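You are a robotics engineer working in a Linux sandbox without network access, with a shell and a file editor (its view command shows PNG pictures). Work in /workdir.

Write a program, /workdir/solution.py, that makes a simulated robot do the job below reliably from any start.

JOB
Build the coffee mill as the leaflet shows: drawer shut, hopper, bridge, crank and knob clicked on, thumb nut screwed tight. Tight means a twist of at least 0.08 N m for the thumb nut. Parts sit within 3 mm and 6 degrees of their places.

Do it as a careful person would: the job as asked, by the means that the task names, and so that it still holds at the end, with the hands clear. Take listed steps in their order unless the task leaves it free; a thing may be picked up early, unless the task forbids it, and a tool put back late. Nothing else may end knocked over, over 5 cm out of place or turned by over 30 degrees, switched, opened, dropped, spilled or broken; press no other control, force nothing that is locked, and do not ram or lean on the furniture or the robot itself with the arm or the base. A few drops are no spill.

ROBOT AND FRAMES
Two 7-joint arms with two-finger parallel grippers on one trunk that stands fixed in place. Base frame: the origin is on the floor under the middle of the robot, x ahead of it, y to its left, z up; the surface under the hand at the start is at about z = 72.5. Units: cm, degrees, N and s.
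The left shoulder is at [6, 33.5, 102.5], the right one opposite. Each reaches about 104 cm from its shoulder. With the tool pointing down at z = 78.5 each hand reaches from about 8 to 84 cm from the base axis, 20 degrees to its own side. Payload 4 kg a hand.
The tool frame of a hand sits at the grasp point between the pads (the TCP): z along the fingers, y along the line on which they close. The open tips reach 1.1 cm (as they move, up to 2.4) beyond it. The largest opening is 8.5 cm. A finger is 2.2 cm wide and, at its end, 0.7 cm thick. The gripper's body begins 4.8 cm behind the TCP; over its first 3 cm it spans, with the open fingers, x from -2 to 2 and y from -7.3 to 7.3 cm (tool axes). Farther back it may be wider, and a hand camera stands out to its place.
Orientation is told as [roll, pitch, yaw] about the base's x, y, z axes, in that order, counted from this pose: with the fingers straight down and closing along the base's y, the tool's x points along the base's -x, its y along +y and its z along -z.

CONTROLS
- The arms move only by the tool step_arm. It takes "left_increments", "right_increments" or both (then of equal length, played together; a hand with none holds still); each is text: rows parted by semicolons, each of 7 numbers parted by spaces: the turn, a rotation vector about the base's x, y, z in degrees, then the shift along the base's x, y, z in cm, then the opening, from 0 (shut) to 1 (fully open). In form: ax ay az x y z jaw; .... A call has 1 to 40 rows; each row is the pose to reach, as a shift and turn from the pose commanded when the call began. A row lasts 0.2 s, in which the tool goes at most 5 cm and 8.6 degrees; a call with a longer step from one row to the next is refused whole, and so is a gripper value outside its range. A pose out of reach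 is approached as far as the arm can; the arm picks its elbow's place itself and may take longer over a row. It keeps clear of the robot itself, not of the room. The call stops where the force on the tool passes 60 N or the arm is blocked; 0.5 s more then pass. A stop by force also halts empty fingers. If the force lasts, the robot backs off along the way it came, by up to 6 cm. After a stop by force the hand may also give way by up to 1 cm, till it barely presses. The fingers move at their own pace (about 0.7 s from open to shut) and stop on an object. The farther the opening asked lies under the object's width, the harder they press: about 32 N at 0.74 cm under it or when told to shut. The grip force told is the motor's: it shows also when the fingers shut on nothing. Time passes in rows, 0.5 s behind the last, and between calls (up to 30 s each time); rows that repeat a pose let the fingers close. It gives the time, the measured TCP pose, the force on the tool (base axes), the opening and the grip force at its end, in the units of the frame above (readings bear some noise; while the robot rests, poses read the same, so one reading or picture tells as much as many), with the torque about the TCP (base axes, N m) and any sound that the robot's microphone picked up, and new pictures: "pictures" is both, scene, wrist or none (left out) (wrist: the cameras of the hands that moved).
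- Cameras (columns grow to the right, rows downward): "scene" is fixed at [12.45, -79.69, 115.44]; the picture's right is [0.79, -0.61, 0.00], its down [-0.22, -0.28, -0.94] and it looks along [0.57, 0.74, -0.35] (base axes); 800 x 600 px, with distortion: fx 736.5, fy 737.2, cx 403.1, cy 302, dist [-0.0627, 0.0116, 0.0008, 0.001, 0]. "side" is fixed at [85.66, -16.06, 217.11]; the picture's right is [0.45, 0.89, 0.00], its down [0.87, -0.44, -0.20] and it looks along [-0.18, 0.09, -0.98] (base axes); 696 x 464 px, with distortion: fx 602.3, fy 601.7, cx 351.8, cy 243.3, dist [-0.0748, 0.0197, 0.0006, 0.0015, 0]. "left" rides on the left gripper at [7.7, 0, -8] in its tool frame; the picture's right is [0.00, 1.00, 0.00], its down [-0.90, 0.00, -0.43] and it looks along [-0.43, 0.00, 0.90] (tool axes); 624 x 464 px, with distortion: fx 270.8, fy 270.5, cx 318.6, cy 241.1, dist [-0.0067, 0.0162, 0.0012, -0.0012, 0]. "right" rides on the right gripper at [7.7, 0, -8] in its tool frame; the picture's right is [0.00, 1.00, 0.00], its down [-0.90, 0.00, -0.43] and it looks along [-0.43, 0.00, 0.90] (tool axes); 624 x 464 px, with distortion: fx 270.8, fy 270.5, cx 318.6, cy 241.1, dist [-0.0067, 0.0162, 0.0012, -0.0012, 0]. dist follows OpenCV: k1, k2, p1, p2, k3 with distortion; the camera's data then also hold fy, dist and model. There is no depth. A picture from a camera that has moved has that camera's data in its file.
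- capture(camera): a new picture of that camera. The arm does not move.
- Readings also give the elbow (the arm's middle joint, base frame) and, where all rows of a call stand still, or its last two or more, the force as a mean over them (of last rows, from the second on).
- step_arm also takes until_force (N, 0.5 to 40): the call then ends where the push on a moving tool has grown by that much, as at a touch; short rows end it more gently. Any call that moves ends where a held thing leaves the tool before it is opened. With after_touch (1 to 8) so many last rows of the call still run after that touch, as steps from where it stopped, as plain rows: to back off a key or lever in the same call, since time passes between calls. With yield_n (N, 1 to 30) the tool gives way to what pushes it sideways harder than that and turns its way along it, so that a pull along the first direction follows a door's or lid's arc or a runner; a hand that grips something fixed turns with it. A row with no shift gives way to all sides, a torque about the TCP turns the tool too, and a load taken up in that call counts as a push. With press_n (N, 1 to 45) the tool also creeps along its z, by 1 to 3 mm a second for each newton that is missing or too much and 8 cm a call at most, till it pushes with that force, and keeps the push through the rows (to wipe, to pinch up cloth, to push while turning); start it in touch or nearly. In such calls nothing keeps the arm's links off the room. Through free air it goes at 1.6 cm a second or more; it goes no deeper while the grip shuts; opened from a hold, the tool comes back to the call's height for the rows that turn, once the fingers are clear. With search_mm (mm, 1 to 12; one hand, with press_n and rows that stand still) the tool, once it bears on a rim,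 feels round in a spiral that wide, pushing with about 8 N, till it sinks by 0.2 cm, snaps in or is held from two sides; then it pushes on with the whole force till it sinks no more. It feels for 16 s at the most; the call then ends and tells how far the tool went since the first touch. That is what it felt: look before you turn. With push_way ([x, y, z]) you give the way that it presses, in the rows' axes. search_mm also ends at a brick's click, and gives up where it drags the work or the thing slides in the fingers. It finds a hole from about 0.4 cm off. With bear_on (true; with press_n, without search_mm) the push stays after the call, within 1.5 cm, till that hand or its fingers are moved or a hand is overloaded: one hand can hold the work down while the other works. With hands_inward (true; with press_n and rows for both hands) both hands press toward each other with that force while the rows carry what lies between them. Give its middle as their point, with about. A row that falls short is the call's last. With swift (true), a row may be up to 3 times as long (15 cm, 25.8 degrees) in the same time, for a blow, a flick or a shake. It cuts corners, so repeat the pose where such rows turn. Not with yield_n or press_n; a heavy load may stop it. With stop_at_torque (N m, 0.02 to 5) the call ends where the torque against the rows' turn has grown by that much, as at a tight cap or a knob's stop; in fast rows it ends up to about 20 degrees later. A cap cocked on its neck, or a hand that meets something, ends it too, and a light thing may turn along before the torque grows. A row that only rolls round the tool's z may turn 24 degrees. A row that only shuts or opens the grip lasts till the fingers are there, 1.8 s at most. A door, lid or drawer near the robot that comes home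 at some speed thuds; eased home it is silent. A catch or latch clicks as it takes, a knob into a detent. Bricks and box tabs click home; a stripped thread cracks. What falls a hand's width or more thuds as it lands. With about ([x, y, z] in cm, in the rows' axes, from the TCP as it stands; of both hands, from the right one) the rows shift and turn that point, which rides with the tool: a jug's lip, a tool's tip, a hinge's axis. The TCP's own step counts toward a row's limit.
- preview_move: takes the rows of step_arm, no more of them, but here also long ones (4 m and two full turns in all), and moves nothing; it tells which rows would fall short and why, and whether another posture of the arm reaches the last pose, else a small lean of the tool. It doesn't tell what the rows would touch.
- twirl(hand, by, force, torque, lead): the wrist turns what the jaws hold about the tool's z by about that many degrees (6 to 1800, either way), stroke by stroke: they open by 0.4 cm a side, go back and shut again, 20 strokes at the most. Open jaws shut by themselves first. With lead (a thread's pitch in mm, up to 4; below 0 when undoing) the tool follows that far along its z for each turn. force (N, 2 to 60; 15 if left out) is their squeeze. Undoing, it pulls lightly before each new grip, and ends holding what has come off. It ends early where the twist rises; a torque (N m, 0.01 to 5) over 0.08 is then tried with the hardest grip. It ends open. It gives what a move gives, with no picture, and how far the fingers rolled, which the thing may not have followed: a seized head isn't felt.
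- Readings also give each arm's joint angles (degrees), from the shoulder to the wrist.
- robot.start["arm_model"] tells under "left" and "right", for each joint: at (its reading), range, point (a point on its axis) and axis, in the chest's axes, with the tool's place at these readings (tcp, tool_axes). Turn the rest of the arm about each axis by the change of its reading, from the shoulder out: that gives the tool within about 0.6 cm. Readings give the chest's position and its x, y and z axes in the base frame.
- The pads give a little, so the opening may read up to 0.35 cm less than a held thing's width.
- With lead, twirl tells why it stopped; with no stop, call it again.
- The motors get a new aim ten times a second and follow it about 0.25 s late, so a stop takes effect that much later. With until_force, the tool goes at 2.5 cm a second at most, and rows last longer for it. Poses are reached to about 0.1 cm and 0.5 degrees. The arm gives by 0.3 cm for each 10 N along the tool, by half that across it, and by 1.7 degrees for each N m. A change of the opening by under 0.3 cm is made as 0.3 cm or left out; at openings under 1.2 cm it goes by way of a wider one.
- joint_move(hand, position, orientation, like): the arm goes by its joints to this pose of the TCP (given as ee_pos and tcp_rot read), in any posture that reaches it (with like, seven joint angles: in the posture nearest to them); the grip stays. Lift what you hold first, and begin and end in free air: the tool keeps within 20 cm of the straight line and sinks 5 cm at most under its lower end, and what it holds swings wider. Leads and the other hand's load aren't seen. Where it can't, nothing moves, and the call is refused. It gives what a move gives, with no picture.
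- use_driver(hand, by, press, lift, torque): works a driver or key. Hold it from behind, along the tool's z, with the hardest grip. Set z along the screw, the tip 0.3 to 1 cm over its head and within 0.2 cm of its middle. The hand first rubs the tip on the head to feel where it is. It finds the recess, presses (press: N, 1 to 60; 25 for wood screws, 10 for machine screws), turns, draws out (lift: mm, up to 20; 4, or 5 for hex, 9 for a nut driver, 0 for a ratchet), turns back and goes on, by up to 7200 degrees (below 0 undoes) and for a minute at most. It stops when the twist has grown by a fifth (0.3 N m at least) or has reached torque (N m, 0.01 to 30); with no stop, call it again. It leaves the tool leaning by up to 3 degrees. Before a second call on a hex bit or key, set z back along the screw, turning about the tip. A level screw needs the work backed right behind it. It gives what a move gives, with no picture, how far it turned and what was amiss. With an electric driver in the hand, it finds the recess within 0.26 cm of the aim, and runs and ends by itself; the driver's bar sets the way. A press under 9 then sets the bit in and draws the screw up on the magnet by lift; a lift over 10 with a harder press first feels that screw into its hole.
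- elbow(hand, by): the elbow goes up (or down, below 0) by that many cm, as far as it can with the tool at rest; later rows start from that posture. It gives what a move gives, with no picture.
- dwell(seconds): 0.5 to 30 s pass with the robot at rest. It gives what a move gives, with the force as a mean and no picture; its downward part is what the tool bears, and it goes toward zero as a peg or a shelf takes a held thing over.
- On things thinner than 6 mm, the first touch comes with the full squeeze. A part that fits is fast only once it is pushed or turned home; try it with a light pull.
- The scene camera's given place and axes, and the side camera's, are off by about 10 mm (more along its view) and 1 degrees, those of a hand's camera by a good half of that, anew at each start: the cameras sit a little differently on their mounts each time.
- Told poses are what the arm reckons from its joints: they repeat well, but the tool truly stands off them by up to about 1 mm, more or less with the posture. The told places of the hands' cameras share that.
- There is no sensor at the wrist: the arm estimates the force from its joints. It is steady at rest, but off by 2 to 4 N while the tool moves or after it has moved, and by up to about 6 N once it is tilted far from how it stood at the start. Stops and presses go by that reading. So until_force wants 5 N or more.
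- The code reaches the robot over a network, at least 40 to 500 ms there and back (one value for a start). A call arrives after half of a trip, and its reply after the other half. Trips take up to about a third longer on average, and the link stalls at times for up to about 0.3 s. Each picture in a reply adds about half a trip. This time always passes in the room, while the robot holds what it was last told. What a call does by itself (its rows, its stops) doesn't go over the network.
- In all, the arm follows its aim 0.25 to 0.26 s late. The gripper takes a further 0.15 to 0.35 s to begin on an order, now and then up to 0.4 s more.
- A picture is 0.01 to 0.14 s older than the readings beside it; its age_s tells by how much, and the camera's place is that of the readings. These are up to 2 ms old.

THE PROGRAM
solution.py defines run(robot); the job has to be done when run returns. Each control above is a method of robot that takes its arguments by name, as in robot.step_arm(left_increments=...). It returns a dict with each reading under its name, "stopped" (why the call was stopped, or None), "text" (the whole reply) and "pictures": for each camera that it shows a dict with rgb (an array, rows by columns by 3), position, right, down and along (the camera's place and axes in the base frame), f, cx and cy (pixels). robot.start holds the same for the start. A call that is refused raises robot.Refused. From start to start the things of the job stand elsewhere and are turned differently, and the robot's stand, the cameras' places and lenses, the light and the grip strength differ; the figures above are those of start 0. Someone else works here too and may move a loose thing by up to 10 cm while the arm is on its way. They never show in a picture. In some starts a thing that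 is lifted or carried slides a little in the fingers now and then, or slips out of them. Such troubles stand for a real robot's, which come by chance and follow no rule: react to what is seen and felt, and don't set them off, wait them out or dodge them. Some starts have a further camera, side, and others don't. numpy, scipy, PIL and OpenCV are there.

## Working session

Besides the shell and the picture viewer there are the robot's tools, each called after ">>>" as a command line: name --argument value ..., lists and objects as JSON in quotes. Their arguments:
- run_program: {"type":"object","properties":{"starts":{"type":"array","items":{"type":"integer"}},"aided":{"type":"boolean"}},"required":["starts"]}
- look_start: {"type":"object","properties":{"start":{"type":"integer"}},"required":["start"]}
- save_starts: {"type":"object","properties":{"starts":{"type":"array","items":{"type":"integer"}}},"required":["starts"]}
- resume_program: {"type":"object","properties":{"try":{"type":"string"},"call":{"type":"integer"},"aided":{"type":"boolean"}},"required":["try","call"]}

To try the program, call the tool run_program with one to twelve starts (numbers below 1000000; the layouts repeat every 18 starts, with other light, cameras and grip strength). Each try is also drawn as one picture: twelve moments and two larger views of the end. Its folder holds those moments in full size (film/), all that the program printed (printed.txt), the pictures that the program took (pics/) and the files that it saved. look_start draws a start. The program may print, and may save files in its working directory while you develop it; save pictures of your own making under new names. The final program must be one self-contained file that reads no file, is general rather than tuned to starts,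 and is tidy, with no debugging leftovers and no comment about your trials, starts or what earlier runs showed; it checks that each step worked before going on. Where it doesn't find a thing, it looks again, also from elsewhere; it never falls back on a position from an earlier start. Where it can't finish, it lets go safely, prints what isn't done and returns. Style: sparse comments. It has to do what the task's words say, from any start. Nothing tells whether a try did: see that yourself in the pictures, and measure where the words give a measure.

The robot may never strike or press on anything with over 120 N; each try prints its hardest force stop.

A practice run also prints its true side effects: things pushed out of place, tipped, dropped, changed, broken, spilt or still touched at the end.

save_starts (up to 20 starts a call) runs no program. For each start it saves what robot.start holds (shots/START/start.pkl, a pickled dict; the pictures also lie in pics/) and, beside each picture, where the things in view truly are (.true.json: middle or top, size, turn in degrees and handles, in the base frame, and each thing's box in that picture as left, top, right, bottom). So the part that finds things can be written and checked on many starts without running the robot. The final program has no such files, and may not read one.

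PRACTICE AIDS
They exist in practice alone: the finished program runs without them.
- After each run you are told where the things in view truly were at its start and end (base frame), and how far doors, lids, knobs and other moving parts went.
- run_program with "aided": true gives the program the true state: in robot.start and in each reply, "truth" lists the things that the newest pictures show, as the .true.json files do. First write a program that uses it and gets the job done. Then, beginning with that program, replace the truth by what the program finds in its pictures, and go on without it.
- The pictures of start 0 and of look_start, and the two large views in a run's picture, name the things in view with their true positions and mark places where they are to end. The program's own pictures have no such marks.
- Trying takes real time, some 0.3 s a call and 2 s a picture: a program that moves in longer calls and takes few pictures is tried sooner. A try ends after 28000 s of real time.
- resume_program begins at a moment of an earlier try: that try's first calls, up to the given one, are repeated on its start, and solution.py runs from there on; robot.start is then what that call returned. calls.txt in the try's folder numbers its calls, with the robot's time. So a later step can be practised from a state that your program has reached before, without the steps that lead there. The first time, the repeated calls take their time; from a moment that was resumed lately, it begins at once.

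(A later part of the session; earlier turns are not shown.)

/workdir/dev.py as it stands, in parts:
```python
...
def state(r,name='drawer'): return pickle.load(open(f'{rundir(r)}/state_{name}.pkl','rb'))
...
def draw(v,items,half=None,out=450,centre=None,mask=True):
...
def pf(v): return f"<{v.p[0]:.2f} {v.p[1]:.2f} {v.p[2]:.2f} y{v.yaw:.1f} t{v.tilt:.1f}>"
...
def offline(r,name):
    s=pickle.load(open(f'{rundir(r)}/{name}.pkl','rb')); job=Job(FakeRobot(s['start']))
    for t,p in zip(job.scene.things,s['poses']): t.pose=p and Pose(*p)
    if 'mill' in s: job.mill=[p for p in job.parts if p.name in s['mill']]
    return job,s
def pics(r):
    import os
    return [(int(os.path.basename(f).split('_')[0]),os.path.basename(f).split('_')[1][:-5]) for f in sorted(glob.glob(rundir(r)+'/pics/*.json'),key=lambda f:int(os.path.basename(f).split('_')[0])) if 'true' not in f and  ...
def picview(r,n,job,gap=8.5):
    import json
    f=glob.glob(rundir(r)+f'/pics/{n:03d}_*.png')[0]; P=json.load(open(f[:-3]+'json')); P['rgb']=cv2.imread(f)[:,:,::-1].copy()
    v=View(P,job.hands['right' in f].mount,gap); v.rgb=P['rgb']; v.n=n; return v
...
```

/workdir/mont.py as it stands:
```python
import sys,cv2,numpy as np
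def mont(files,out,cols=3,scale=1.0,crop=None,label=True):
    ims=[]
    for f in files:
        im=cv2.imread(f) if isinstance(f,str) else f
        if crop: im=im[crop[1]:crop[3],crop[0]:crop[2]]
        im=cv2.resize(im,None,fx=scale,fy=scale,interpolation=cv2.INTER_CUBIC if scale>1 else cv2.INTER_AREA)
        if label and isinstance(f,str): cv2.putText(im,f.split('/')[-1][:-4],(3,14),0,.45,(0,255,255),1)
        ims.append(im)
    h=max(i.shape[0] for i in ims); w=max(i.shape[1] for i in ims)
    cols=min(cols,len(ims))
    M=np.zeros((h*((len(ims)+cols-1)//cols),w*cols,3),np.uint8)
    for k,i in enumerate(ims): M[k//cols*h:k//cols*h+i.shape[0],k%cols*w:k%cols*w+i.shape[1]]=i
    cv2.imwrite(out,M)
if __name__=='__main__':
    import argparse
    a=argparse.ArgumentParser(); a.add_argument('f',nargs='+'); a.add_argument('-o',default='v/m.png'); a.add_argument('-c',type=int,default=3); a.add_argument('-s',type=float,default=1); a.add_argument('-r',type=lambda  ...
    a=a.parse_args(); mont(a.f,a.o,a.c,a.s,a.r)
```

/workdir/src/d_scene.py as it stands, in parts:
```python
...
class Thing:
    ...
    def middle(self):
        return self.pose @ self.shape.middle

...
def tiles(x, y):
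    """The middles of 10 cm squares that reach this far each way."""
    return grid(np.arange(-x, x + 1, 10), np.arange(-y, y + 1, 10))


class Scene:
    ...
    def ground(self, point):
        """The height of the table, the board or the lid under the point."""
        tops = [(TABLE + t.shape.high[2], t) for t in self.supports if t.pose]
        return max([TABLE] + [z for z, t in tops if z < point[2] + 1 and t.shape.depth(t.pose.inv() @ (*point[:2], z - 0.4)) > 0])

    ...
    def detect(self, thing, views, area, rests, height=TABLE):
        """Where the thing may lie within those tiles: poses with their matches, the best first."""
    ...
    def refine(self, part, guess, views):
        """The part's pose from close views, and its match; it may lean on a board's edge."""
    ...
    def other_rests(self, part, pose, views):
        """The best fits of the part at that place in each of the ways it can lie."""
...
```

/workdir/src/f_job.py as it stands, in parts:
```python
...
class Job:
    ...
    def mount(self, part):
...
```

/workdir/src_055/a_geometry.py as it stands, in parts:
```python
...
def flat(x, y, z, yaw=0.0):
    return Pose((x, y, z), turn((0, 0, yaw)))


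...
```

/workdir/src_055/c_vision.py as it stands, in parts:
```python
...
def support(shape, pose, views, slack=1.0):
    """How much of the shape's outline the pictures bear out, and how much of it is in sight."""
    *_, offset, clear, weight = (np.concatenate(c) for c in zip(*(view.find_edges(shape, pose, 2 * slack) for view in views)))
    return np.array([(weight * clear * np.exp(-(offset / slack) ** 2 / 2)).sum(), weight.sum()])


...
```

```bash
cd /workdir && cat src/e_robot.py && cat src/b_shapes.py && cat ed.py build.py
```

```text
from d_scene import *


# ---------------------------------------------------------------- arms

EASY = np.array([-20.0, 40.0, -45.0, 75.0, 25.0, 75.0, 70.0])


class Arm:
    def __init__(self, model, chest):
        self.zero = np.array(model["at"])
        self.low, self.high = np.array(model["range"], float).T + np.outer((1, -1), (4, 4, 4, 12, 4, 4, 4))
        self.points, self.axes = chest @ model["point"], np.array(model["axis"]) @ chest.R.T
        self.tool = chest @ Pose(model["tcp"], np.array(model["tool_axes"]).T)
        self.roll_sense = np.sign(self.axes[6] @ self.tool.R[:, 2])

    def forward(self, joints):
        moved, points, axes = Pose(), [], []
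        for point, axis, angle in zip(self.points, self.axes, joints - self.zero):
            points.append(moved @ point)
            axes.append(moved.R @ axis)
            R = turn(axis * angle)
            moved = moved @ Pose(point - R @ point, R)
        return moved @ self.tool, np.array(points), np.array(axes)

    def solve(self, target, joints, any_roll=False):
        """The posture that the arm comes to from these joint angles, or None."""
        joints, free = np.array(joints, float), np.ones(7)
        for _ in range(30):
            tool, points, axes = self.forward(joints)
            twist = swing(tool.R[:, 2], target.R[:, 2]) if any_roll else turn_of(target.R @ tool.R.T)
            miss = np.concatenate([target.p - tool.p, 30 * np.radians(twist)])
            if norm(miss) < 0.3:
                joints[6] = wrap(joints[6] + self.roll_sense * Pose(R=tool.R.T @ target.R).yaw)
                return joints
            slopes = np.hstack([np.cross(axes, tool.p - points), 30 * axes]).T * free
            step = np.degrees(slopes.T @ np.linalg.solve(slopes @ slopes.T + 2 * np.eye(6), miss))
            wanted = joints + step * min(1, 15 / max(np.abs(step).max(), 1e-9))
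            joints = np.clip(wanted, self.low, self.high)
            free = np.where(wanted != joints, 0.2, free)
        return None

    def strain(self, *poses):
        """How awkward these poses are for the arm; infinite where one is out of reach."""
        joints, worst = EASY, 0.0
        for pose in poses:
            joints = self.solve(pose, joints, any_roll=True)
            if joints is None or abs(joints[6]) > 160:
                return np.inf
            worst = max(worst, norm(joints - EASY) / 120 + max(0, 30 - joints[3]) / 15 + max(0, abs(joints[5]) - 100) / 15)
        return worst


def line(a, b, step, angle=8.0, long_way=False):
    """Poses from a to b; the tool may roll the long way round."""
    tip = swing(a.R[:, 2], b.R[:, 2])
    roll = Pose(R=(turn(tip) @ a.R).T @ b.R).yaw
    roll -= np.copysign(360, roll) * long_way
    count = int(np.ceil(max(norm(b.p - a.p) / step, np.hypot(norm(tip), roll) / angle, 1)))
    return [Pose(a.p + (b.p - a.p) * k, turn(tip * k) @ a.R @ turn((0, 0, roll * k))) for k in np.arange(1, count + 1) / count]


class Link:
    """Calls the robot's controls and counts the clicks that it hears."""

    def __init__(self, robot):
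        self.robot, self.clicks = robot, 0

    def __call__(self, control, **arguments):
        try:
            reply = getattr(self.robot, control)(**arguments)
        except self.robot.Refused as refusal:
            raise Trouble(f"{control} was refused: {refusal}")
        self.clicks += any("heard" in text and ("snap" in text or "click" in text) for text in reply.get("text", "").split("\n"))
        return reply


class Hand:
    def __init__(self, link, name, scene):
        self.link, self.name, self.scene, robot = link, name, scene, link.robot
        self.side = 1 if name == "left" else -1
        self.arm = Arm(robot.start["arm_model"][name], Pose(robot.start["chest position"], np.array(robot.start["chest axes"]).T))
        self.mount, self.offset = np.zeros(6), np.zeros(3)
        self.load = self.hold = self.held = None
        self.parked = False
        self.read(robot.start)
        self.aim, self.jaw = self.at, self.gap

    def read(self, reply):
        rot = Rotation.from_euler("xyz", reply[self.name + "_tcp_rot"], degrees=True).as_matrix()
        self.at = Pose(np.array(reply[self.name + "_ee_pos"]) + self.offset, rot @ TOOL_DOWN)
        self.gap = reply[self.name + "_finger_gap"]
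        self.joints = np.array(reply[self.name + "_joint angles"])
        return reply

    def play(self, poses, jaw=None, **options):
        """Runs the poses as rows and tells whether they were cut short."""
        self.jaw, self.parked = self.jaw if jaw is None else jaw, False
        opening = np.clip(self.jaw / OPEN, 0, 1)
        rows = "; ".join(" ".join(f"{v:.3f}" for v in (*turn_of(p.R @ self.aim.R.T), *(p.p - self.aim.p), opening)) for p in poses)
        reply = self.read(self.link("step_arm", **{self.name + "_increments": rows}, **options))
        cut = bool(reply["stopped"]) or "out of reach" in reply["text"] or norm(self.at.p - poses[-1].p) > 0.8
        self.aim = self.at if cut or "press_n" in options else poses[-1]
        if self.load and ("left the tool" in reply["text"] or self.gap < 0.5 * self.hold.width):
            raise Slip(f"the {self.lose_load().name} slipped out of the fingers")
        return cut

    def lose_load(self):
        part, self.load = self.load, None
        part.pose, part.last = None, self.at @ self.held
        return part

    def run(self, poses, jaw=None, **options):
        size = 40 if all(norm(turn_of(pose.R @ poses[0].R.T)) < 80 for pose in poses) else 21
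        return any(self.play(poses[k:k + size], jaw, **options) for k in range(0, len(poses), size))

    def go(self, target, speed=2.0, jaw=None, **options):
        return self.run(line(self.aim, target, speed, min(8, 5 * speed)), jaw, **options)

    def grip(self, gap):
        self.play([self.aim], gap)

    def spread(self, gap):
        """Sets the empty fingers, first backing off to where that touches nothing."""
        if not self.load and abs(gap - self.jaw) > 0.2:
            spots = (self.aim.backed(d) for d in np.arange(0, 12, 0.5))
            spot = next((s for s in spots if all(self.room(s, g) > 0.6 for g in np.linspace(self.gap, gap, 4))), self.aim.raised(8))
            if norm(spot.p - self.aim.p) > 0:
                self.go(spot)
            self.grip(gap)

    def room(self, tool, gap=None, skip=()):
        """How much room the hand and its load have to spare at that pose."""
        points, need = hand_points(round(self.gap if gap is None else gap, 1))
        spare = (self.scene.room(tool @ points, [*skip, self.load]) - need).min()
        if self.load:
            spare = min(spare, self.scene.room(tool @ self.held @ self.load.shape.points[::4], [*skip, self.load]).min())
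        return spare

    def follows(self, poses, joints=None):
        """Whether the arm can follow the poses with its links clear of the table and the things."""
        def spare(joints):
            elbow, wrist = self.arm.forward(joints)[1][[3, 5]]
            return min(elbow[2] - TABLE - 16, self.scene.room(np.linspace(elbow, wrist, 6), [self.load]).min() - 5.5)

        least, joints = (min(0, spare(self.joints) - 0.5), self.joints) if joints is None else (0, joints)
        for pose in poses:
            joints = self.arm.solve(pose, joints)
            if joints is None or spare(joints) < least:
                return False
        return True

    def connects(self, a, b):
        """Whether the arm can go up from one pose and over to the other."""
        joints, high = self.arm.solve(a, EASY, any_roll=True), a.raised(max(3, b.p[2] - a.p[2]))
        return joints is not None and any(self.follows([a, high] + line(high, b, 8, 15, long_way), joints) for long_way in (False, True))

    def route(self, target):
        """Rows along the lowest free way to the target, or None."""
        least = min(1.0, self.room(self.aim), self.room(target)) - 0.1
        for rise in (0, 2, 4, 7, 11, 16, 22) if self.room(target) > -0.2 else ():
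            for way in (UP, np.array([-0.6, 0, 0.8]))[:1 + (rise > 0)]:
                for first, second in ((1, 0), (0, 1), (1, 1))[:3 if rise else 1]:
                    a, b = self.aim.moved(way * rise * first), target.moved(way * rise * second)
                    for long_way in (False, True):
                        def path(step, angle):
                            return (line(self.aim, a, step) * first * (rise > 0) + line(a, b, step, angle, long_way)
                                    + line(b, target, step) * second)

                        rows = path(2.5 if self.load else 4.5, 8)
                        if self.follows(rows):
                            if all(self.room(pose) > least for pose in path(1.0, 4)):
                                return rows
                            break
        return None

    def travel(self, target, gap=OPEN):
        self.spread(gap)
        rows = self.route(target)
        if rows is None or self.run(rows + rows[-1:]):
            raise Trouble(f"the {self.name} hand found no free way")

    def free_spot(self, pose, way, gap, least=1.0):
        """The nearest pose along the way from there with a finger's breadth to spare."""
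        spots = (pose.moved(way * d) for d in np.arange(least, 12, 0.5))
        return next((spot for spot in spots if self.room(spot, gap) > 1.0), pose.moved(way * max(least, 4)))

    def withdraw(self, way=None, speed=1.5):
        return self.go(self.free_spot(self.aim, -self.aim.R[:, 2] if way is None else way, self.gap), speed)

    def release(self):
        part, self.load = self.load, None
        part.pose = self.at @ self.held
        self.grip(min(OPEN, self.hold.width + 1.2))
        self.withdraw()

    def let_go(self):
        """Opens the fingers where they are, first lowering anything that is still between them."""
        below = list(itertools.takewhile(lambda pose: self.room(pose) > 0.3, (self.aim.raised(-d) for d in np.arange(0.5, 30, 0.5))))
        if below and self.gap > self.jaw + 0.1:
            self.go(below[-1], 0.5, until_force=6)
        if self.load:
            self.lose_load()
        self.grip(min(OPEN, self.gap + 1.5))
        self.withdraw()

    def park(self):
        if self.parked:
            return
        for way in (UP, (-0.6, 0, 0.8), (-0.9, 0, 0.4)):
            high = self.aim.moved(np.multiply(way, max(0, TABLE + 29 - self.aim.p[2]) / way[2]))
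            if self.follows(line(self.aim, high, 4)):
                break
        for _ in range(4):
            self.go(high, 4.5)
            try:
                self.read(self.link("joint_move", hand=self.name, position=[36.0, 42.0 * self.side, TABLE + 33],
                                    orientation=[0.0, 0.0, 70.0 * self.side], like=[-55.0, 20.0, -55.0, 100.0, 15.0, 75.0, 110.0]))
            except Trouble:
                high = high.moved((-2, 6 * self.side, 2))
            else:
                self.aim, self.parked = self.at, True
                return
        raise Trouble(f"the {self.name} hand cannot get out of the way")

    def look(self):
        view = View(self.link("capture", camera=self.name)["pictures"][self.name], self.mount, self.gap)
        self.offset += 0.3 * (view.tool.p - self.at.p)
        self.aim = self.at = view.tool
        return view

    def look_at(self, point, distance, yaw, pitch):
        """A view of the point, with the tool leaning or farther off where it must; None if there is no such place."""
        self.spread(OPEN)
        outward = np.cross(unit((point - self.arm.points[0]) * (1, 1, 0)), UP)
        for extra, lean, more in sorted(grid((0, 3, 7, 12), (0, 15, 30, 45), (0, 30)), key=lambda o: o[0] / 3 + o[1] / 15 + o[2] / 20):
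            R = turn(outward * lean) @ turn((0, 0, self.side * (yaw + more))) @ turn((0, pitch, 0)) @ TOOL_DOWN
            pose = Pose(point - R @ (CAMERA @ (0, 0, distance + extra)), R)
            rows = self.room(pose) > 1.2 and self.arm.strain(pose) < 2.6 and self.route(pose)
            if rows:
                self.run(rows + rows[-1:])
                return self.look()
        return None

    def survey(self, point, distance, angles=((0, 15, 0), (0, 135, 0))):
        """Views of the point; each angle is an extra distance, a yaw and a pitch."""
        angles = angles[::-1] if self.joints[6] < 70 else angles
        views = [view for view in (self.look_at(point, distance + extra, yaw, pitch) for extra, yaw, pitch in angles) if view]
        if not views:
            raise Trouble(f"the {self.name} hand cannot get a view there")
        return views
from a_geometry import *


# ---------------------------------------------------------------- shapes

class Block:
    """With cut, a solid is a hollow that is open in that direction."""

    def __init__(self, x, y, z, cut=None):
        self.low, self.high = np.array([x, y, z], float).T
        self.corners = grid(x, y, z)
        self.cut = cut

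    def depth(self, points):
        return np.minimum(points - self.low, self.high - points).min(-1)

    def skin(self, step):
        points = grid(*(np.linspace(a, b, int(np.ceil((b - a) / step)) + 1) for a, b in zip(self.low, self.high)))
        return points[self.depth(points) < 0.01]

    def edges(self, step):
        axes = np.eye(3)
        for k in range(3):
            i, j = (k + 1) % 3, (k + 2) % 3
            count = max(1, round((self.high[k] - self.low[k]) / step))
            for a, b in grid((-1, 1), (-1, 1)):
                p = np.zeros((count, 3))
                p[:, k] = self.low[k] + (np.arange(count) + 0.5) / count * (self.high[k] - self.low[k])
                p[:, i] = (self.high if a > 0 else self.low)[i]
                p[:, j] = (self.high if b > 0 else self.low)[j]
                yield p, axes[k], a * axes[i], b * axes[j], True


class Lathe:
    """A profile of (radius, height) corners, anticlockwise, turned about its z."""
    CELL = 0.02

    def __init__(self, profile, pose=None, cut=None):
        self.profile = np.array(profile, float)
        self.pose = pose or Pose()
        self.cut = cut
        self.corners = np.concatenate([self.pose.p + self.ring(np.arange(16) * np.pi / 8, r, z) for r, z in profile])
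        self.low = self.profile[:, 1].min() - 0.3
        cells = np.round((self.profile - (0, self.low)) / self.CELL).astype(np.int32)
        inner = cv2.fillPoly(np.zeros(cells.max(0)[::-1] + 16, np.uint8), [cells], 1)
        self.field = self.CELL * (cv2.distanceTransform(inner, cv2.DIST_L2, 3) - cv2.distanceTransform(1 - inner, cv2.DIST_L2, 3))

    def ring(self, angle, r, z):
        return np.stack(np.broadcast_arrays(r * np.cos(angle), r * np.sin(angle), z), -1) @ self.pose.R.T

    def depth(self, points):
        q = self.pose.inv() @ points
        cells = np.array([q[..., 2] - self.low, np.hypot(q[..., 0], q[..., 1])]) / self.CELL + 0.5
        rows, cols = (np.clip(c, 0, size - 1) for c, size in zip(cells, self.field.shape))
        return self.field[rows.astype(int), cols.astype(int)] - self.CELL * np.hypot(cells[0] - rows, cells[1] - cols)

    def edges(self, step):
        runs = np.roll(self.profile, -1, 0) - self.profile
        normals = runs[:, ::-1] * (1, -1) / norm(runs)[:, None]
        for k, (r, z) in enumerate(self.profile):
            if r > 0:
                count = max(12, round(2 * np.pi * r / step))
                a = np.arange(count) * 2 * np.pi / count
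                yield (self.pose.p + self.ring(a, r, z), self.ring(a + np.pi / 2, 1, 0), self.ring(a, *normals[k - 1]),
                       self.ring(a, *normals[k]), normals[k - 1] @ normals[k] < 0.7)
            length = norm(runs[k])
            if normals[k, 0] > 0.05 and length > 0.15 and not self.cut:
                count, half = max(1, round(length / step)), np.pi / 48
                a = np.repeat(np.arange(48) * 2 * half, count)
                along = self.profile[k] + np.tile((np.arange(count) + 0.5) / count, 48)[:, None] * runs[k]
                yield (self.pose.p + self.ring(a, *along.T), self.ring(a, *runs[k] / length), self.ring(a - half, *normals[k]),
                       self.ring(a + half, *normals[k]), False)


def tube(inner, outer, low, high, x=0.0, cut=None):
    return Lathe([(inner, low), (outer, low), (outer, high), (inner, high)], Pose((x, 0, 0)), cut)


class Shape:
    def __init__(self, colour, step, *solids):
        self.colour, self.solids, self.sights = colour, solids, {}
        columns = []
        for solid in solids:
            for p, tangent, a, b, sharp in solid.edges(step):
                if solid.cut:
                    a, b = (np.where((u @ solid.cut > 0.1)[..., None], u, -u) for u in (a, b))
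                columns.append([np.broadcast_to(v, p.shape) for v in (p, tangent, a, b)] + [np.full(len(p), sharp)])
        columns = [np.concatenate(c) for c in zip(*columns)]
        surface = np.abs(self.depth(columns[0])) < 0.035
        self.points, self.tangents, self.side_a, self.side_b, self.sharp = (c[surface] for c in columns)
        self.low, self.high = self.points.min(0), self.points.max(0)
        self.middle, self.radius = (self.low + self.high) / 2, norm(self.high - self.low) / 2
        self.ray = np.arange(0.1, 2 * self.radius, step * 0.6)
        cloud = np.random.default_rng(0).uniform(self.low, self.high, (3000, 3))
        self.inside = cloud[self.depth(cloud) > 0.06][:40]

    def depth(self, points):
        """How far inside the points are; below zero outside."""
        depth = self.solids[0].depth(points)
        for s in self.solids[1:]:
            if s.cut:
                depth = np.minimum(depth, -np.maximum(s.depth(points), s.depth(points - s.cut)))
            else:
                depth = np.maximum(depth, s.depth(points))
        return depth

    def piece(self, axis, low, high):
        """The same shape with only the edges between these bounds."""
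        twin, keep = copy.copy(self), (self.points[:, axis] > low) & (self.points[:, axis] < high)
        for name in ("points", "tangents", "side_a", "side_b", "sharp"):
            setattr(twin, name, getattr(self, name)[keep])
        twin.sights = {}
        return twin

    def seen_from(self, eye, grain):
        """Indices of the edge points that show from there, and which of them are outlines."""
        key = (grain, *np.round(unit(eye - self.middle) / grain), round(np.log(norm(eye - self.middle)) / grain / 3))
        if key not in self.sights:
            rays = (eye - self.points) / norm(eye - self.points)[:, None]
            a, b = (rays * self.side_a).sum(1) > 0, (rays * self.side_b).sum(1) > 0
            index = np.flatnonzero(((a != b) | (a & self.sharp)) & (np.abs((rays * self.tangents).sum(1)) < 0.96))
            depth = self.depth(self.points[index, None] + rays[index, None] * self.ray[:, None])
            index = index[(depth < 0.05 - 0.04 * np.minimum(self.ray, 4)).all(1)]
            self.sights[key] = index, (a != b)[index]
        return self.sights[key]


# Colours as bounds on log(red / green), log(blue / green) and log(green).
BRASS = (-0.1, -3.0, 3.0), (0.7, -0.55, 6.0)
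IRON = (-0.2, -0.36, 0.0), (0.22, 0.2, 4.75)
STEEL = (-0.2, -0.75, 0.0), (0.4, 0.2, 4.75)
WALNUT = (0.2, -0.65, 0.0), (0.7, -0.05, 5.3)
GLOSSY_WALNUT = (0.08, -0.65, 0.0), (0.7, 0.0, 5.3)
BEECH = (0.08, -0.75, 3.8), (0.45, -0.2, 6.0)
GREEN = (-0.35, -0.45, 4.2), (-0.06, -0.05, 6.0)
CREAM = (-0.05, -0.28, 4.6), (0.15, 0.05, 6.0)
PAPER = (-0.1, -0.28, 4.2), (0.18, 0.1, 6.0)
FINGERS, WHITE_BALANCE = np.array([0.095, -0.14, 3.75]), np.array([0.7, 0.5, 0.0])
PLASTICS = ((0.1, -3.0, 3.6), (0.5, -0.85, 6.0)), ((-1.3, -1.3, 3.4), (-0.25, -0.5, 6.0)), ((0.1, 0.15, 3.2), (0.8, 0.9, 6.0))

LID = Shape(GLOSSY_WALNUT, 0.3, Block((-5.92, 5.92), (-5.92, 5.92), (6.15, 8.2)))
CASE = Shape(WALNUT, 0.4, *LID.solids, Block((-5.4, 5.4), (-5.4, 5.4), (1.1, 6.2)), Block((-6.5, 6.5), (-5.85, 6.5), (0.0, 1.2)),
             Block((-3.77, 3.77), (-5.4, 4.5), (1.2, 5.2), cut=(0, -1, 0)), tube(0, 2.18, 6.2, 8.2, cut=(0, 0, 1)))
PULL = Shape(BRASS, 0.15, Lathe([(0, 0.7), (0.4, 0.7), (0.4, 1.5), (1.0, 1.85), (1.0, 2.55), (0.7, 2.9), (0, 2.9)],
                                Pose((0, 0, 2.2), turn((90, 0, 0)))))
DRAWER = Shape(BEECH, 0.35, Block((-3.7, 3.7), (-0.1, 8.8), (0.0, 3.72)), Block((-3.3, 3.3), (-0.05, 8.8), (0.38, 3.72), cut=(0, 0.6, 0.6)),
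               Block((-3.35, 3.35), (8.78, 9.2), (0.2, 3.54)), Block((-4.34, 4.34), (-0.76, -0.06), (0.0, 4.35)), *PULL.solids)
RING = Shape(STEEL, 0.2, Lathe([(1.44, 0), (1.82, 0), (2.03, 0.21), (2.03, 3.0), (1.62, 3.0)]))
SPINDLE = Shape(STEEL, 0.2, Lathe([(0, 0), (0.2, 0), (0.33, 0.15), (0.33, 0.95), (1.25, 0.95), (1.25, 1.65), (0.55, 3.5), (0.49, 3.5),
                                   (0.49, 8.9), (0.37, 8.9), (0.37, 10.2), (0.29, 10.2), (0.29, 11.0), (0.19, 11.15), (0, 11.15)]))
HOPPER = Shape(BRASS, 0.3, Lathe([(2.12, 0), (2.98, 0), (2.98, 0.21), (2.5, 0.26), (2.5, 1.1), (2.95, 1.4), (3.61, 1.9), (4.1, 2.5),
                                  (4.34, 3.2), (4.43, 4.0), (4.25, 4.0), (4.12, 3.2), (3.85, 2.55), (3.36, 2.0), (2.12, 1.24)]))
BRIDGE = Shape(IRON, 0.2, tube(0.63, 1.07, 0.74, 2.08),
               Block((-4.91, -0.8), (-0.68, 0.68), (0.76, 1.18)), Block((0.8, 4.91), (-0.68, 0.68), (0.76, 1.18)),
               Block((-4.91, -4.56), (-0.68, 0.68), (0, 0.86)), Block((4.56, 4.91), (-0.68, 0.68), (0, 0.86)))
COLLAR = Shape(BRASS, 0.15, tube(0.63, 1.45, 0, 0.8))
CRANK = Shape(IRON, 0.2, tube(0.48, 0.96, 0, 1.17), Block((0.7, 7.3), (-0.57, 0.57), (0.38, 0.8)), tube(0, 0.78, 0.07, 1.02, 7.7),
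              Lathe([(0, 0.8), (0.32, 0.8), (0.32, 2.08), (0.22, 2.2), (0, 2.2)], Pose((7.7, 0, 0))))
NUT = Shape(BRASS, 0.15, Lathe([(0.33, 0), (1.17, 0), (1.17, 1.14), (0.87, 1.14), (0.8, 1.44), (0.47, 1.7), (0, 1.8), (0, 0.9), (0.33, 0.9)]))
KNOB = Shape(BEECH, 0.15, Lathe([(0.42, 0), (0.86, 0), (0.86, 1.4), (1.13, 1.7), (1.31, 2.05), (1.34, 2.5), (1.2, 2.9), (0.9, 3.25),
                                 (0.45, 3.44), (0, 3.5), (0, 1.3), (0.42, 1.3)]))
BOARDS = [Shape(colour, 1.0, Block((-11, 11), (-15, 15), (0, 0.8))) for colour in (CREAM, GREEN)]
BEAKERS = [Shape(colour, 0.4, Lathe([(0, 0), (2.5, 0), (2.87, 8.8), (2.62, 8.8), (2.3, 0.5), (0, 0.5)])) for colour in PLASTICS]
LEAFLET = Shape(PAPER, 1.0, Block((0, 0.3), (-21, 21), (0, 28.1)))
SOCKET = Shape(CREAM, 0.3, tube(0.4, 1.5, -0.2, 0.8))
SHAFT, TIP, PIN = SPINDLE.piece(2, 3.6, 12), SPINDLE.piece(2, 9.05, 12), CRANK.piece(0, 5.5, 9)
LABEL, BESIDE_LABEL = (grid(across, [-6.0], (6.7, 7.1, 7.5)) for across in (span(2.2, 0.4), (-5.2, -4.6, -4, -3.4, 3.4, 4, 4.6, 5.2)))

OPEN = 8.5
CAMERA = Pose((7.7, 0.0, -8.02), turn((0, -25.5, 0)) @ turn((0, 0, 90)))


def tip_reach(gap):
    return np.sqrt(5.7 ** 2 - (gap / 2 - 0.6) ** 2) - 3.28


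def finger_blocks(gap):
    half, tip = gap / 2, tip_reach(gap)
    finger = [(1.1, half + 0.75, tip - 1.5, tip), (1.1, half + 1.35, tip - 4.4, tip - 1.5), (1.5, half + 2.3, tip - 6.0, tip - 4.4),
              (1.9, max(half + 3.2, 5.0), -7.8, tip - 6.0)]
    return [Block((-x, x), sorted((side * half, side * y)), z) for x, y, *z in finger for side in (1, -1)]


@lru_cache(None)
def hand_points(gap):
    """Points on the hand in the tool's frame, and the room that each needs."""
    body = [Block((-2.2, 2.2), (-6.4, 6.4), (-10.3, -4.8)), Block((-3.8, 3.8), (-3.8, 3.8), (-30, -7.8)),
            Block((3.8, 10), (-1.3, 1.3), (-11.5, -8.2)), Block((-6, -3.5), (-2, 2), (-12, -8.3)), Block((3, 7.5), (-4.6, 4.6), (-17, -14.5))]
    fingers = finger_blocks(gap)
    near, far = np.concatenate([b.skin(0.6) for b in fingers[:4]]), np.concatenate([b.skin(1.4) for b in fingers[4:] + body])
    return np.concatenate([near, far]), np.concatenate([np.full(len(near), 0.05), np.full(len(far), 0.4)])
import glob
def sub(key, a, b):
    p=glob.glob(f'/workdir/src/{key}_*.py')[0] if len(key)==1 else key
    s=open(p).read()
    assert s.count(a)==1, (s.count(a), a)
    open(p,'w').write(s.replace(a,b))
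def method(key, name, text):
    """replaces a method (or function) by name"""
    import re
    p=glob.glob(f'/workdir/src/{key}_*.py')[0]
    s=open(p).read()
    m=list(re.finditer(rf'^( *)def {name}\(', s, re.M)); assert len(m)==1,(name,len(m))
    m=m[0]; ind=m.group(1)
    end=re.search(rf'\n\n+(?= {{0,{len(ind)}}}\S)', s[m.start():])
    stop=m.start()+end.start() if end else len(s.rstrip('\n'))
    open(p,'w').write(s[:m.start()]+text.strip('\n')+s[stop:])
"""build.py [final] [RESUME=path]: joins src/ into solution.py"""
import sys, glob, re
text = ""
for f in sorted(glob.glob("/workdir/src/[a-z]_*.py")):
    body = open(f).read()
    body = re.sub(r"^from [a-z]_\w+ import \*\n", "", body)
    text += body
if "final" not in sys.argv:
    tail = open("/workdir/devtail.py").read()
    for a in sys.argv[1:]:
        if "=" in a:
            k, v = a.split("=", 1)
            tail = tail.replace(f"{k} = None", f"{k} = {v!r}")
    text += "\n\n" + tail
open("/workdir/solution.py", "w").write(text)
compile(text, "solution.py", "exec")
print(len(text.split("\n")), "lines")
```

```bash
cd /workdir && cat runs/056_start305/printed.txt | head -60; cat > t5.py <<'EOF'
from dev import *
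job,s=offline('56:305','state_drawer')
for h,m in zip(job.hands,state('56:305')['hands']): h.mount[:]=m[0]
print(pics('56:305')[:30])
for p in job.parts: print(p.name,p.pose and pf(p.pose))
EOF
OMP_NUM_THREADS=1 python t5.py; cat an_stock.py; cat an_sure.py
```

```text
Trouble: the drawer does not go in.
Trouble: the drawer does not go in.
Trouble: the fingers did not get hold of the collar.
Trouble: the fingers did not get hold of the collar.
Trouble: the mill is not where it was.
Trouble: the fingers did not get hold of the collar.
Trouble: the collar was not found.
Trouble: the collar was not found.
Trouble: the collar was not found.
Trouble: the collar was not found.
Trouble: the collar was not found.
Trouble: the collar was not found.
Trouble: the collar was not found.
Trouble: the collar was not found.
Not done: collar, crank, nut, knob
[(5, 'left'), (7, 'left'), (9, 'left'), (12, 'left'), (17, 'right'), (19, 'right'), (21, 'right'), (24, 'right'), (27, 'right'), (29, 'right'), (31, 'right'), (34, 'right'), (36, 'right'), (39, 'right'), (41, 'right'), (44, 'right'), (46, 'right'), (51, 'left'), (53, 'left'), (56, 'left'), (58, 'left'), (60, 'left'), (63, 'left'), (65, 'left'), (67, 'left'), (70, 'left'), (73, 'left'), (75, 'left'), (77, 'left'), (81, 'left')]
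case <52.63 3.10 72.50 y-129.7 t0.0>
drawer <32.07 23.23 73.33 y-70.3 t1.2>
ring <32.32 36.24 72.37 y11.8 t4.4>
spindle <58.43 25.33 73.40 y3.1 t0.4>
hopper <56.66 -32.32 72.26 y-0.4 t1.7>
bridge <62.75 20.18 72.84 y161.6 t4.2>
collar <57.49 -14.67 73.41 y-0.4 t0.9>
crank <38.66 -26.91 72.99 y76.5 t0.6>
nut <44.69 -9.00 72.32 y-15.3 t0.4>
knob <41.03 -31.62 73.25 y-85.8 t78.1>
from dev import *
import re, c_vision, d_scene
if 'off' in sys.argv: c_vision.WHITE_BALANCE=np.zeros(3)
for d in [d for g in sys.argv[1:] if g!='off' for d in sorted(glob.glob(f'runs/{g}*'))]:
    r=d[5:].replace('_start',':'); log=open(d+'/log.txt').read(); log=log[:log.index('< take_stock')]
    job,s=offline(r,'state_drawer'); truth={}
    groups={k:[[int(n) for n in re.findall(r'#(\d+) capture',m)] for m in re.findall(rf'> {k} .*?< {k}',log,re.S)] for k in ('overview','board_views','calibrate')}
    def load(hand,k):
        vs=[rawview(r,n,[h.mount for h in job.hands]) for n in groups[k].pop(0)]
        for v in vs: truth.update(v.truth)
        return vs
    order=[m for m in re.findall(r'> (?:overview|calibrate) (\w+)',log)]
    seq=iter([order[:2],order[2:4]])
    job.turns=lambda: [getattr(job,n) for n in next(seq)]
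    job.use=lambda h:h; job.overview=lambda h:load(h,'overview'); job.board_views=lambda h:load(h,'board_views')
    for h in job.hands: h.survey=lambda *a,h=h:load(h,'calibrate')
    sc=[]; det=job.scene.detect
    def detect(thing,*a):
        f=det(thing,*a); sc.append((thing,f[0][1] if f else 0,next((s for p,s in f if norm(p@thing.shape.middle-f[0][0]@thing.shape.middle)>4),0))); return f
    job.scene.detect=detect
    job.take_stock()
    out=[]
    for t,a,b in sc:
        n=getattr(t,'name','') or ('B' if t in job.scene.boards else 'L' if t is job.scene.leaflet else 'k')
        tr=truth.get(TRUE.get(n)); bad='' if not tr else '?' if not t.pose else '!' if norm(t.middle-tr['centre'])>1.5 else ''
        out.append(f'{n[:3]}{a*100:.0f}/{b*100:.0f}{bad}')
    print(r,' '.join(out),flush=True)
import re,glob,sys,collections,numpy as np
D=collections.defaultdict(list)
for d in [d for g in sys.argv[1:] for d in sorted(glob.glob(f'runs/{g}*'))]:
    log=open(d+'/log.txt').read()
    for m in re.finditer(r'> find (\w+)\n(.*?)\n *[<!] find(.*?)\n',log,re.S):
        sc=[float(x) for x in re.findall(r'< inspect \[<[^>]*> (\S+)\]',m[2])]
        e=re.search(r'ERR \[(.*?)\] tilt (\d+)/(\d+)',m[3])
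        if not sc or not e: continue
        err=np.linalg.norm([float(x) for x in e[1].split(',')]); dt=abs(int(e[2])-int(e[3]))
        D[m[1]].append((max(sc),err<0.45 and dt<8,int(e[3]),len(sc),d[5:8]+':'+d.split('start')[1]))
for k,v in D.items():
    g=np.array([x[0] for x in v if x[1]])
    print(k,len(g),'min %.2f p10 %.2f med %.2f'%(g.min(),np.percentile(g,10),np.median(g)),'low:',[(x[0],x[2],x[3]) for x in v if x[1] and x[0]<0.5][:12],'BAD',[(x[0],x[2],x[4]) for x in v if not x[1]][:8])
```

```bash
cd /workdir && cat > t5.py <<'EOF'
from dev import *
job,s=offline('56:305','state_drawer')
for h,m in zip(job.hands,state('56:305')['hands']): h.mount[:]=m[0]
sc=job.scene
near=[picview('56:305',n,job) for n in (39,41,44,46)]
area=sc.boards[1].middle[:2]+tiles(20,20)
c0,n0=job.collar.pose,job.nut.pose
job.collar.pose=job.nut.pose=None
print([(p.name,round(p.shape.radius,2)) for p in job.parts])
for p in (job.collar,job.nut):
    print(p.name,[(pf(q),round(s,2)) for q,s in sc.detect(p,near,area,p.rests[:1])])
ims=[]
for ns,g in (((335,337),c0),((350,352),c0),((392,394),c0),((345,348),n0)):
    vs=[picview('56:305',n,job) for n in ns]
    for p in (job.collar,job.nut):
        g2=flat(*g.p[:2],sc.ground(g.p),0)
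        fits=[sc.refine(p,g2,vs)]; fits+=sc.other_rests(p,fits[0][0],vs)
        print(ns,p.name,[(pf(q),round(s,2),support(p.shape,q,vs).round()) for q,s in fits])
        q=max(fits,key=lambda f:f[1])[0]
        ims.append(draw(vs[0],[(p.shape,q)],half=40,out=300))
cv2.imwrite('o.png',np.vstack([np.hstack(ims[:4]),np.hstack(ims[4:])]))
EOF
OMP_NUM_THREADS=1 python t5.py
```

```text
[('case', np.float64(9.88)), ('drawer', np.float64(7.76)), ('ring', np.float64(3.24)), ('spindle', np.float64(5.85)), ('hopper', np.float64(6.58)), ('bridge', np.float64(5.13)), ('collar', np.float64(2.09)), ('crank', np.float64(4.94)), ('nut', np.float64(1.88)), ('knob', np.float64(2.58))]
collar [('<57.49 -14.67 73.41 y-0.4 t0.9>', np.float64(0.39)), ('<44.39 -9.14 72.44 y-15.0 t0.1>', np.float64(0.35)), ('<58.56 -15.07 72.54 y15.7 t0.6>', np.float64(0.25))]
nut [('<57.62 -14.89 73.23 y-0.6 t0.9>', np.float64(0.78)), ('<58.52 -14.79 72.41 y14.9 t1.3>', np.float64(0.33)), ('<44.69 -9.00 72.32 y-15.3 t0.4>', np.float64(0.3))]
(335, 337) collar [('<57.61 -14.63 73.52 y5.4 t27.8>', np.float64(0.32), array([ 73., 212.])), ('<57.27 -14.72 73.48 y-10.1 t28.4>', np.float64(0.32), array([ 71., 205.])), ('<57.89 -14.40 74.28 y-161.3 t87.9>', np.float64(0.27), array([ 61., 205.])), ('<57.25 -14.43 74.32 y-23.6 t88.3>', np.float64(0.28), array([ 59., 205.]))]
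(335, 337) nut [('<57.57 -14.90 73.30 y-28.0 t0.0>', np.float64(0.75), array([161., 206.])), ('<57.57 -14.90 73.30 y-26.3 t0.0>', np.float64(0.76), array([160., 205.])), ('<56.94 -14.84 74.45 y-35.2 t119.5>', np.float64(0.43), array([ 82., 182.])), ('<57.80 -14.54 73.71 y-136.8 t59.4>', np.float64(0.39), array([ 79., 175.])), ('<57.55 -14.90 74.45 y-146.4 t177.7>', np.float64(0.57), array([113., 170.])), ('<57.55 -14.90 74.45 y33.0 t177.7>', np.float64(0.57), array([114., 170.]))]
(350, 352) collar [('<57.27 -14.89 73.40 y-4.5 t40.1>', np.float64(0.27), array([ 86., 221.])), ('<57.35 -14.61 73.41 y13.1 t7.6>', np.float64(0.35), array([ 81., 225.])), ('<57.87 -14.57 74.05 y-157.6 t88.2>', np.float64(0.25), array([ 65., 200.])), ('<57.22 -14.61 73.94 y-9.4 t91.3>', np.float64(0.22), array([ 61., 197.]))]
(350, 352) nut [('<57.57 -14.88 73.30 y-5.8 t0.0>', np.float64(0.77), array([163., 206.])), ('<57.57 -14.88 73.30 y-0.2 t0.0>', np.float64(0.77), array([162., 205.])), ('<56.94 -14.83 74.43 y-18.9 t120.1>', np.float64(0.41), array([ 82., 182.])), ('<58.02 -14.95 73.73 y178.6 t65.0>', np.float64(0.38), array([ 81., 180.])), ('<57.55 -14.88 74.42 y33.3 t178.6>', np.float64(0.51), array([113., 170.])), ('<57.55 -14.88 74.42 y-116.6 t178.6>', np.float64(0.52), array([113., 169.]))]
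(392, 394) collar [('<57.33 -14.84 73.63 y-15.3 t37.9>', np.float64(0.33), array([ 86., 223.])), ('<57.33 -14.58 73.48 y15.0 t8.2>', np.float64(0.35), array([ 82., 226.])), ('<58.16 -14.30 74.69 y-175.7 t110.0>', np.float64(0.29), array([ 58., 193.])), ('<57.45 -14.33 74.43 y19.7 t69.1>', np.float64(0.3), array([ 60., 194.]))]
(392, 394) nut [('<57.57 -14.88 73.30 y-30.2 t0.0>', np.float64(0.75), array([160., 205.])), ('<57.56 -14.87 73.30 y4.4 t0.0>', np.float64(0.76), array([160., 206.])), ('<57.11 -14.78 73.45 y3.8 t54.0>', np.float64(0.32), array([ 82., 179.])), ('<58.05 -14.70 73.42 y-175.1 t70.1>', np.float64(0.25), array([ 82., 188.])), ('<57.55 -14.87 74.45 y-37.6 t178.6>', np.float64(0.57), array([113., 170.])), ('<57.55 -14.87 74.46 y110.9 t178.3>', np.float64(0.56), array([112., 170.]))]
(345, 348) collar [('<44.27 -9.29 73.29 y-9.5 t32.9>', np.float64(0.54), array([127., 225.])), ('<44.27 -9.28 73.30 y-20.2 t32.7>', np.float64(0.56), array([129., 224.])), ('<44.24 -8.86 73.71 y10.4 t86.4>', np.float64(0.24), array([ 53., 205.])), ('<44.28 -8.90 73.94 y175.7 t141.9>', np.float64(0.27), array([ 69., 216.]))]
(345, 348) nut [('<44.40 -9.46 72.50 y22.6 t0.0>', np.float64(0.33), array([ 72., 208.])), ('<44.40 -9.46 72.50 y15.2 t0.0>', np.float64(0.34), array([ 71., 206.])), ('<44.09 -10.18 72.78 y50.8 t72.8>', np.float64(0.15), array([ 57., 188.])), ('<44.23 -8.84 73.63 y-76.2 t96.0>', np.float64(0.19), array([ 63., 204.])), ('<44.37 -8.80 74.73 y-132.2 t149.7>', np.float64(0.36), array([ 55., 145.])), ('<44.17 -9.00 74.30 y2.1 t145.3>', np.float64(0.3), array([ 49., 152.]))]
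```

View /workdir/o.png

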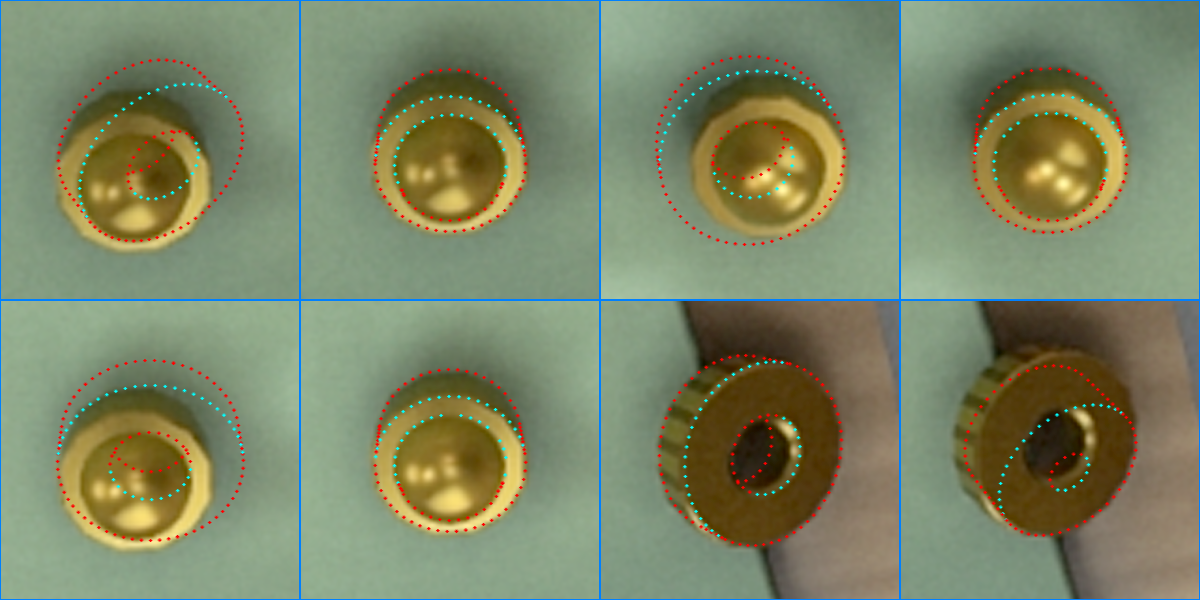

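```bash
cd /workdir && ls runs | tr '\n' ' ' | tail -c 900; echo; time OMP_NUM_THREADS=1 timeout 560 python an_stock.py 054
```

```text
tart27 034_start47 035_start54 035_start55 035_start56 035_start57 035_start58 035_start59 036_start72 036_start73 036_start74 037_start75 037_start76 037_start77 037_start90 038_start77 039_start77 040_start90 041_start75 042_start81 042_start82 042_start84 043_start80 043_start85 044_start80 044_start85 045_start85 046_start91 046_start92 046_start96 047_start101 047_start104 047_start105 047_start106 047_start107 047_start97 048_start108 048_start109 048_start115 048_start123 049_start123 050_start109 051_start198 051_start199 051_start200 051_start201 051_start202 051_start203 051_start204 051_start205 051_start206 052_start217 052_start218 052_start219 052_start221 052_start222 052_start224 053_start217 054_start225 054_start226 054_start227 054_start228 054_start229 054_start230 054_start231 055_start228 056_start300 056_start301 056_start302 056_start303 056_start304 056_start305 
054:225 B59/32 B48/38 cas37/20 L81/39 k69/36 k74/24 k75/16 dra68/22 hop63/12 spi60/26 bri61/41 cra73/31 rin43/35 kno53/24 col74/37 nut69/23
054:226 B64/39 B52/35 cas55/16 L81/39 k78/30 k76/19 k44/2 dra37/24 hop66/11 spi58/24 bri59/19 cra68/35 rin62/18 kno54/0 col76/32 nut46/0
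054:227 B45/34 B49/33 cas42/14 L75/48 k71/28 k74/28 k73/30 dra60/20 hop63/7 spi62/26 bri56/29 cra65/36 rin67/19 kno51/43 col68/37 nut65/21
054:228 B63/38 B39/34 cas41/19 L84/53 k76/20 k77/19 k38/1 dra66/25 hop65/7 spi67/23 bri59/35 cra69/18 rin78/67 kno56/27 col72/34 nut67/0
054:229 B42/26 B60/34 cas35/15 L71/33 k67/22 k68/21 k0/0 dra57/23 hop59/7 spi61/22 bri60/35 cra60/33 rin70/34 kno42/22 col37/37 nut62/0
054:230 B54/28 B50/35 cas31/17 L68/44 k73/24 k72/29 k62/17 dra65/25 hop63/10 spi65/25 bri62/28 cra62/34 rin72/41 kno52/38 col68/27 nut37/23
054:231 B55/33 B60/37 cas50/16 L74/40 k73/28 k78/25 k59/22 dra41/23 hop33/8 spi60/29 bri51/33 cra66/17 rin70/13 kno51/31 col81/34 nut76/0
real	4m56.789s
user	4m56.270s
sys	0m0.500s
```

```bash
cd /workdir && sed -n 1,400p runs/056_start305/calls.txt | cut -c1-150 | sed -n 120,215p
```

```text
120 237.7 s step_arm
121 237.8 s capture
122 239.7 s step_arm
123 239.7 s capture
124 241.2 s step_arm
125 242.7 s step_arm
126 244.1 s step_arm
127 246.3 s step_arm
128 248.0 s step_arm
129 249.2 s step_arm
130 250.4 s step_arm
131 251.9 s step_arm
132 260.2 s joint_move
133 263.4 s step_arm
134 263.5 s capture
135 266.7 s step_arm
136 266.8 s capture
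137 270.1 s step_arm
138 270.1 s capture
139 272.7 s step_arm
140 272.8 s capture
141 276.7 s step_arm
142 276.8 s capture
143 282.4 s step_arm
144 283.8 s step_arm
145 283.9 s capture
146 286.7 s step_arm
147 288.4 s step_arm
148 289.6 s step_arm
149 291.1 s step_arm
150 291.2 s capture
151 293.1 s step_arm
152 293.1 s capture
153 294.6 s step_arm
154 298.1 s step_arm
155 299.1 s step_arm
156 300.7 s step_arm
157 305.1 s step_arm
158 305.2 s capture
159 307.2 s step_arm
160 307.3 s capture
161 309.6 s step_arm
162 311.0 s step_arm
163 312.6 s step_arm
164 317.8 s step_arm
165 318.7 s step_arm
166 319.5 s step_arm
167 321.3 s step_arm
168 322.7 s step_arm
169 322.7 s capture
170 324.8 s step_arm
171 324.9 s capture
172 328.2 s step_arm
173 328.3 s capture
174 332.2 s step_arm
175 332.3 s capture
176 336.1 s step_arm
177 340.3 s step_arm
178 340.4 s capture
179 343.2 s step_arm
180 345.0 s step_arm
181 346.1 s step_arm
182 349.4 s step_arm
183 349.4 s capture
184 351.3 s step_arm
185 351.4 s capture
186 352.9 s step_arm
187 356.2 s step_arm
188 357.4 s step_arm
189 358.4 s step_arm
190 359.8 s step_arm
191 362.1 s step_arm
192 362.2 s capture
193 365.7 s step_arm
194 365.7 s capture
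195 368.1 s step_arm
196 368.1 s capture
197 372.0 s step_arm
198 372.0 s capture
199 374.5 s step_arm
200 375.5 s step_arm
201 375.5 s capture
202 378.4 s step_arm
203 379.8 s step_arm
204 380.9 s step_arm
205 383.1 s step_arm
206 383.3 s capture
207 385.1 s step_arm
208 385.2 s capture
209 386.7 s step_arm
210 391.9 s step_arm
211 393.2 s step_arm
212 394.6 s step_arm
213 396.4 s step_arm
214 398.4 s step_arm
215 398.4 s capture
```

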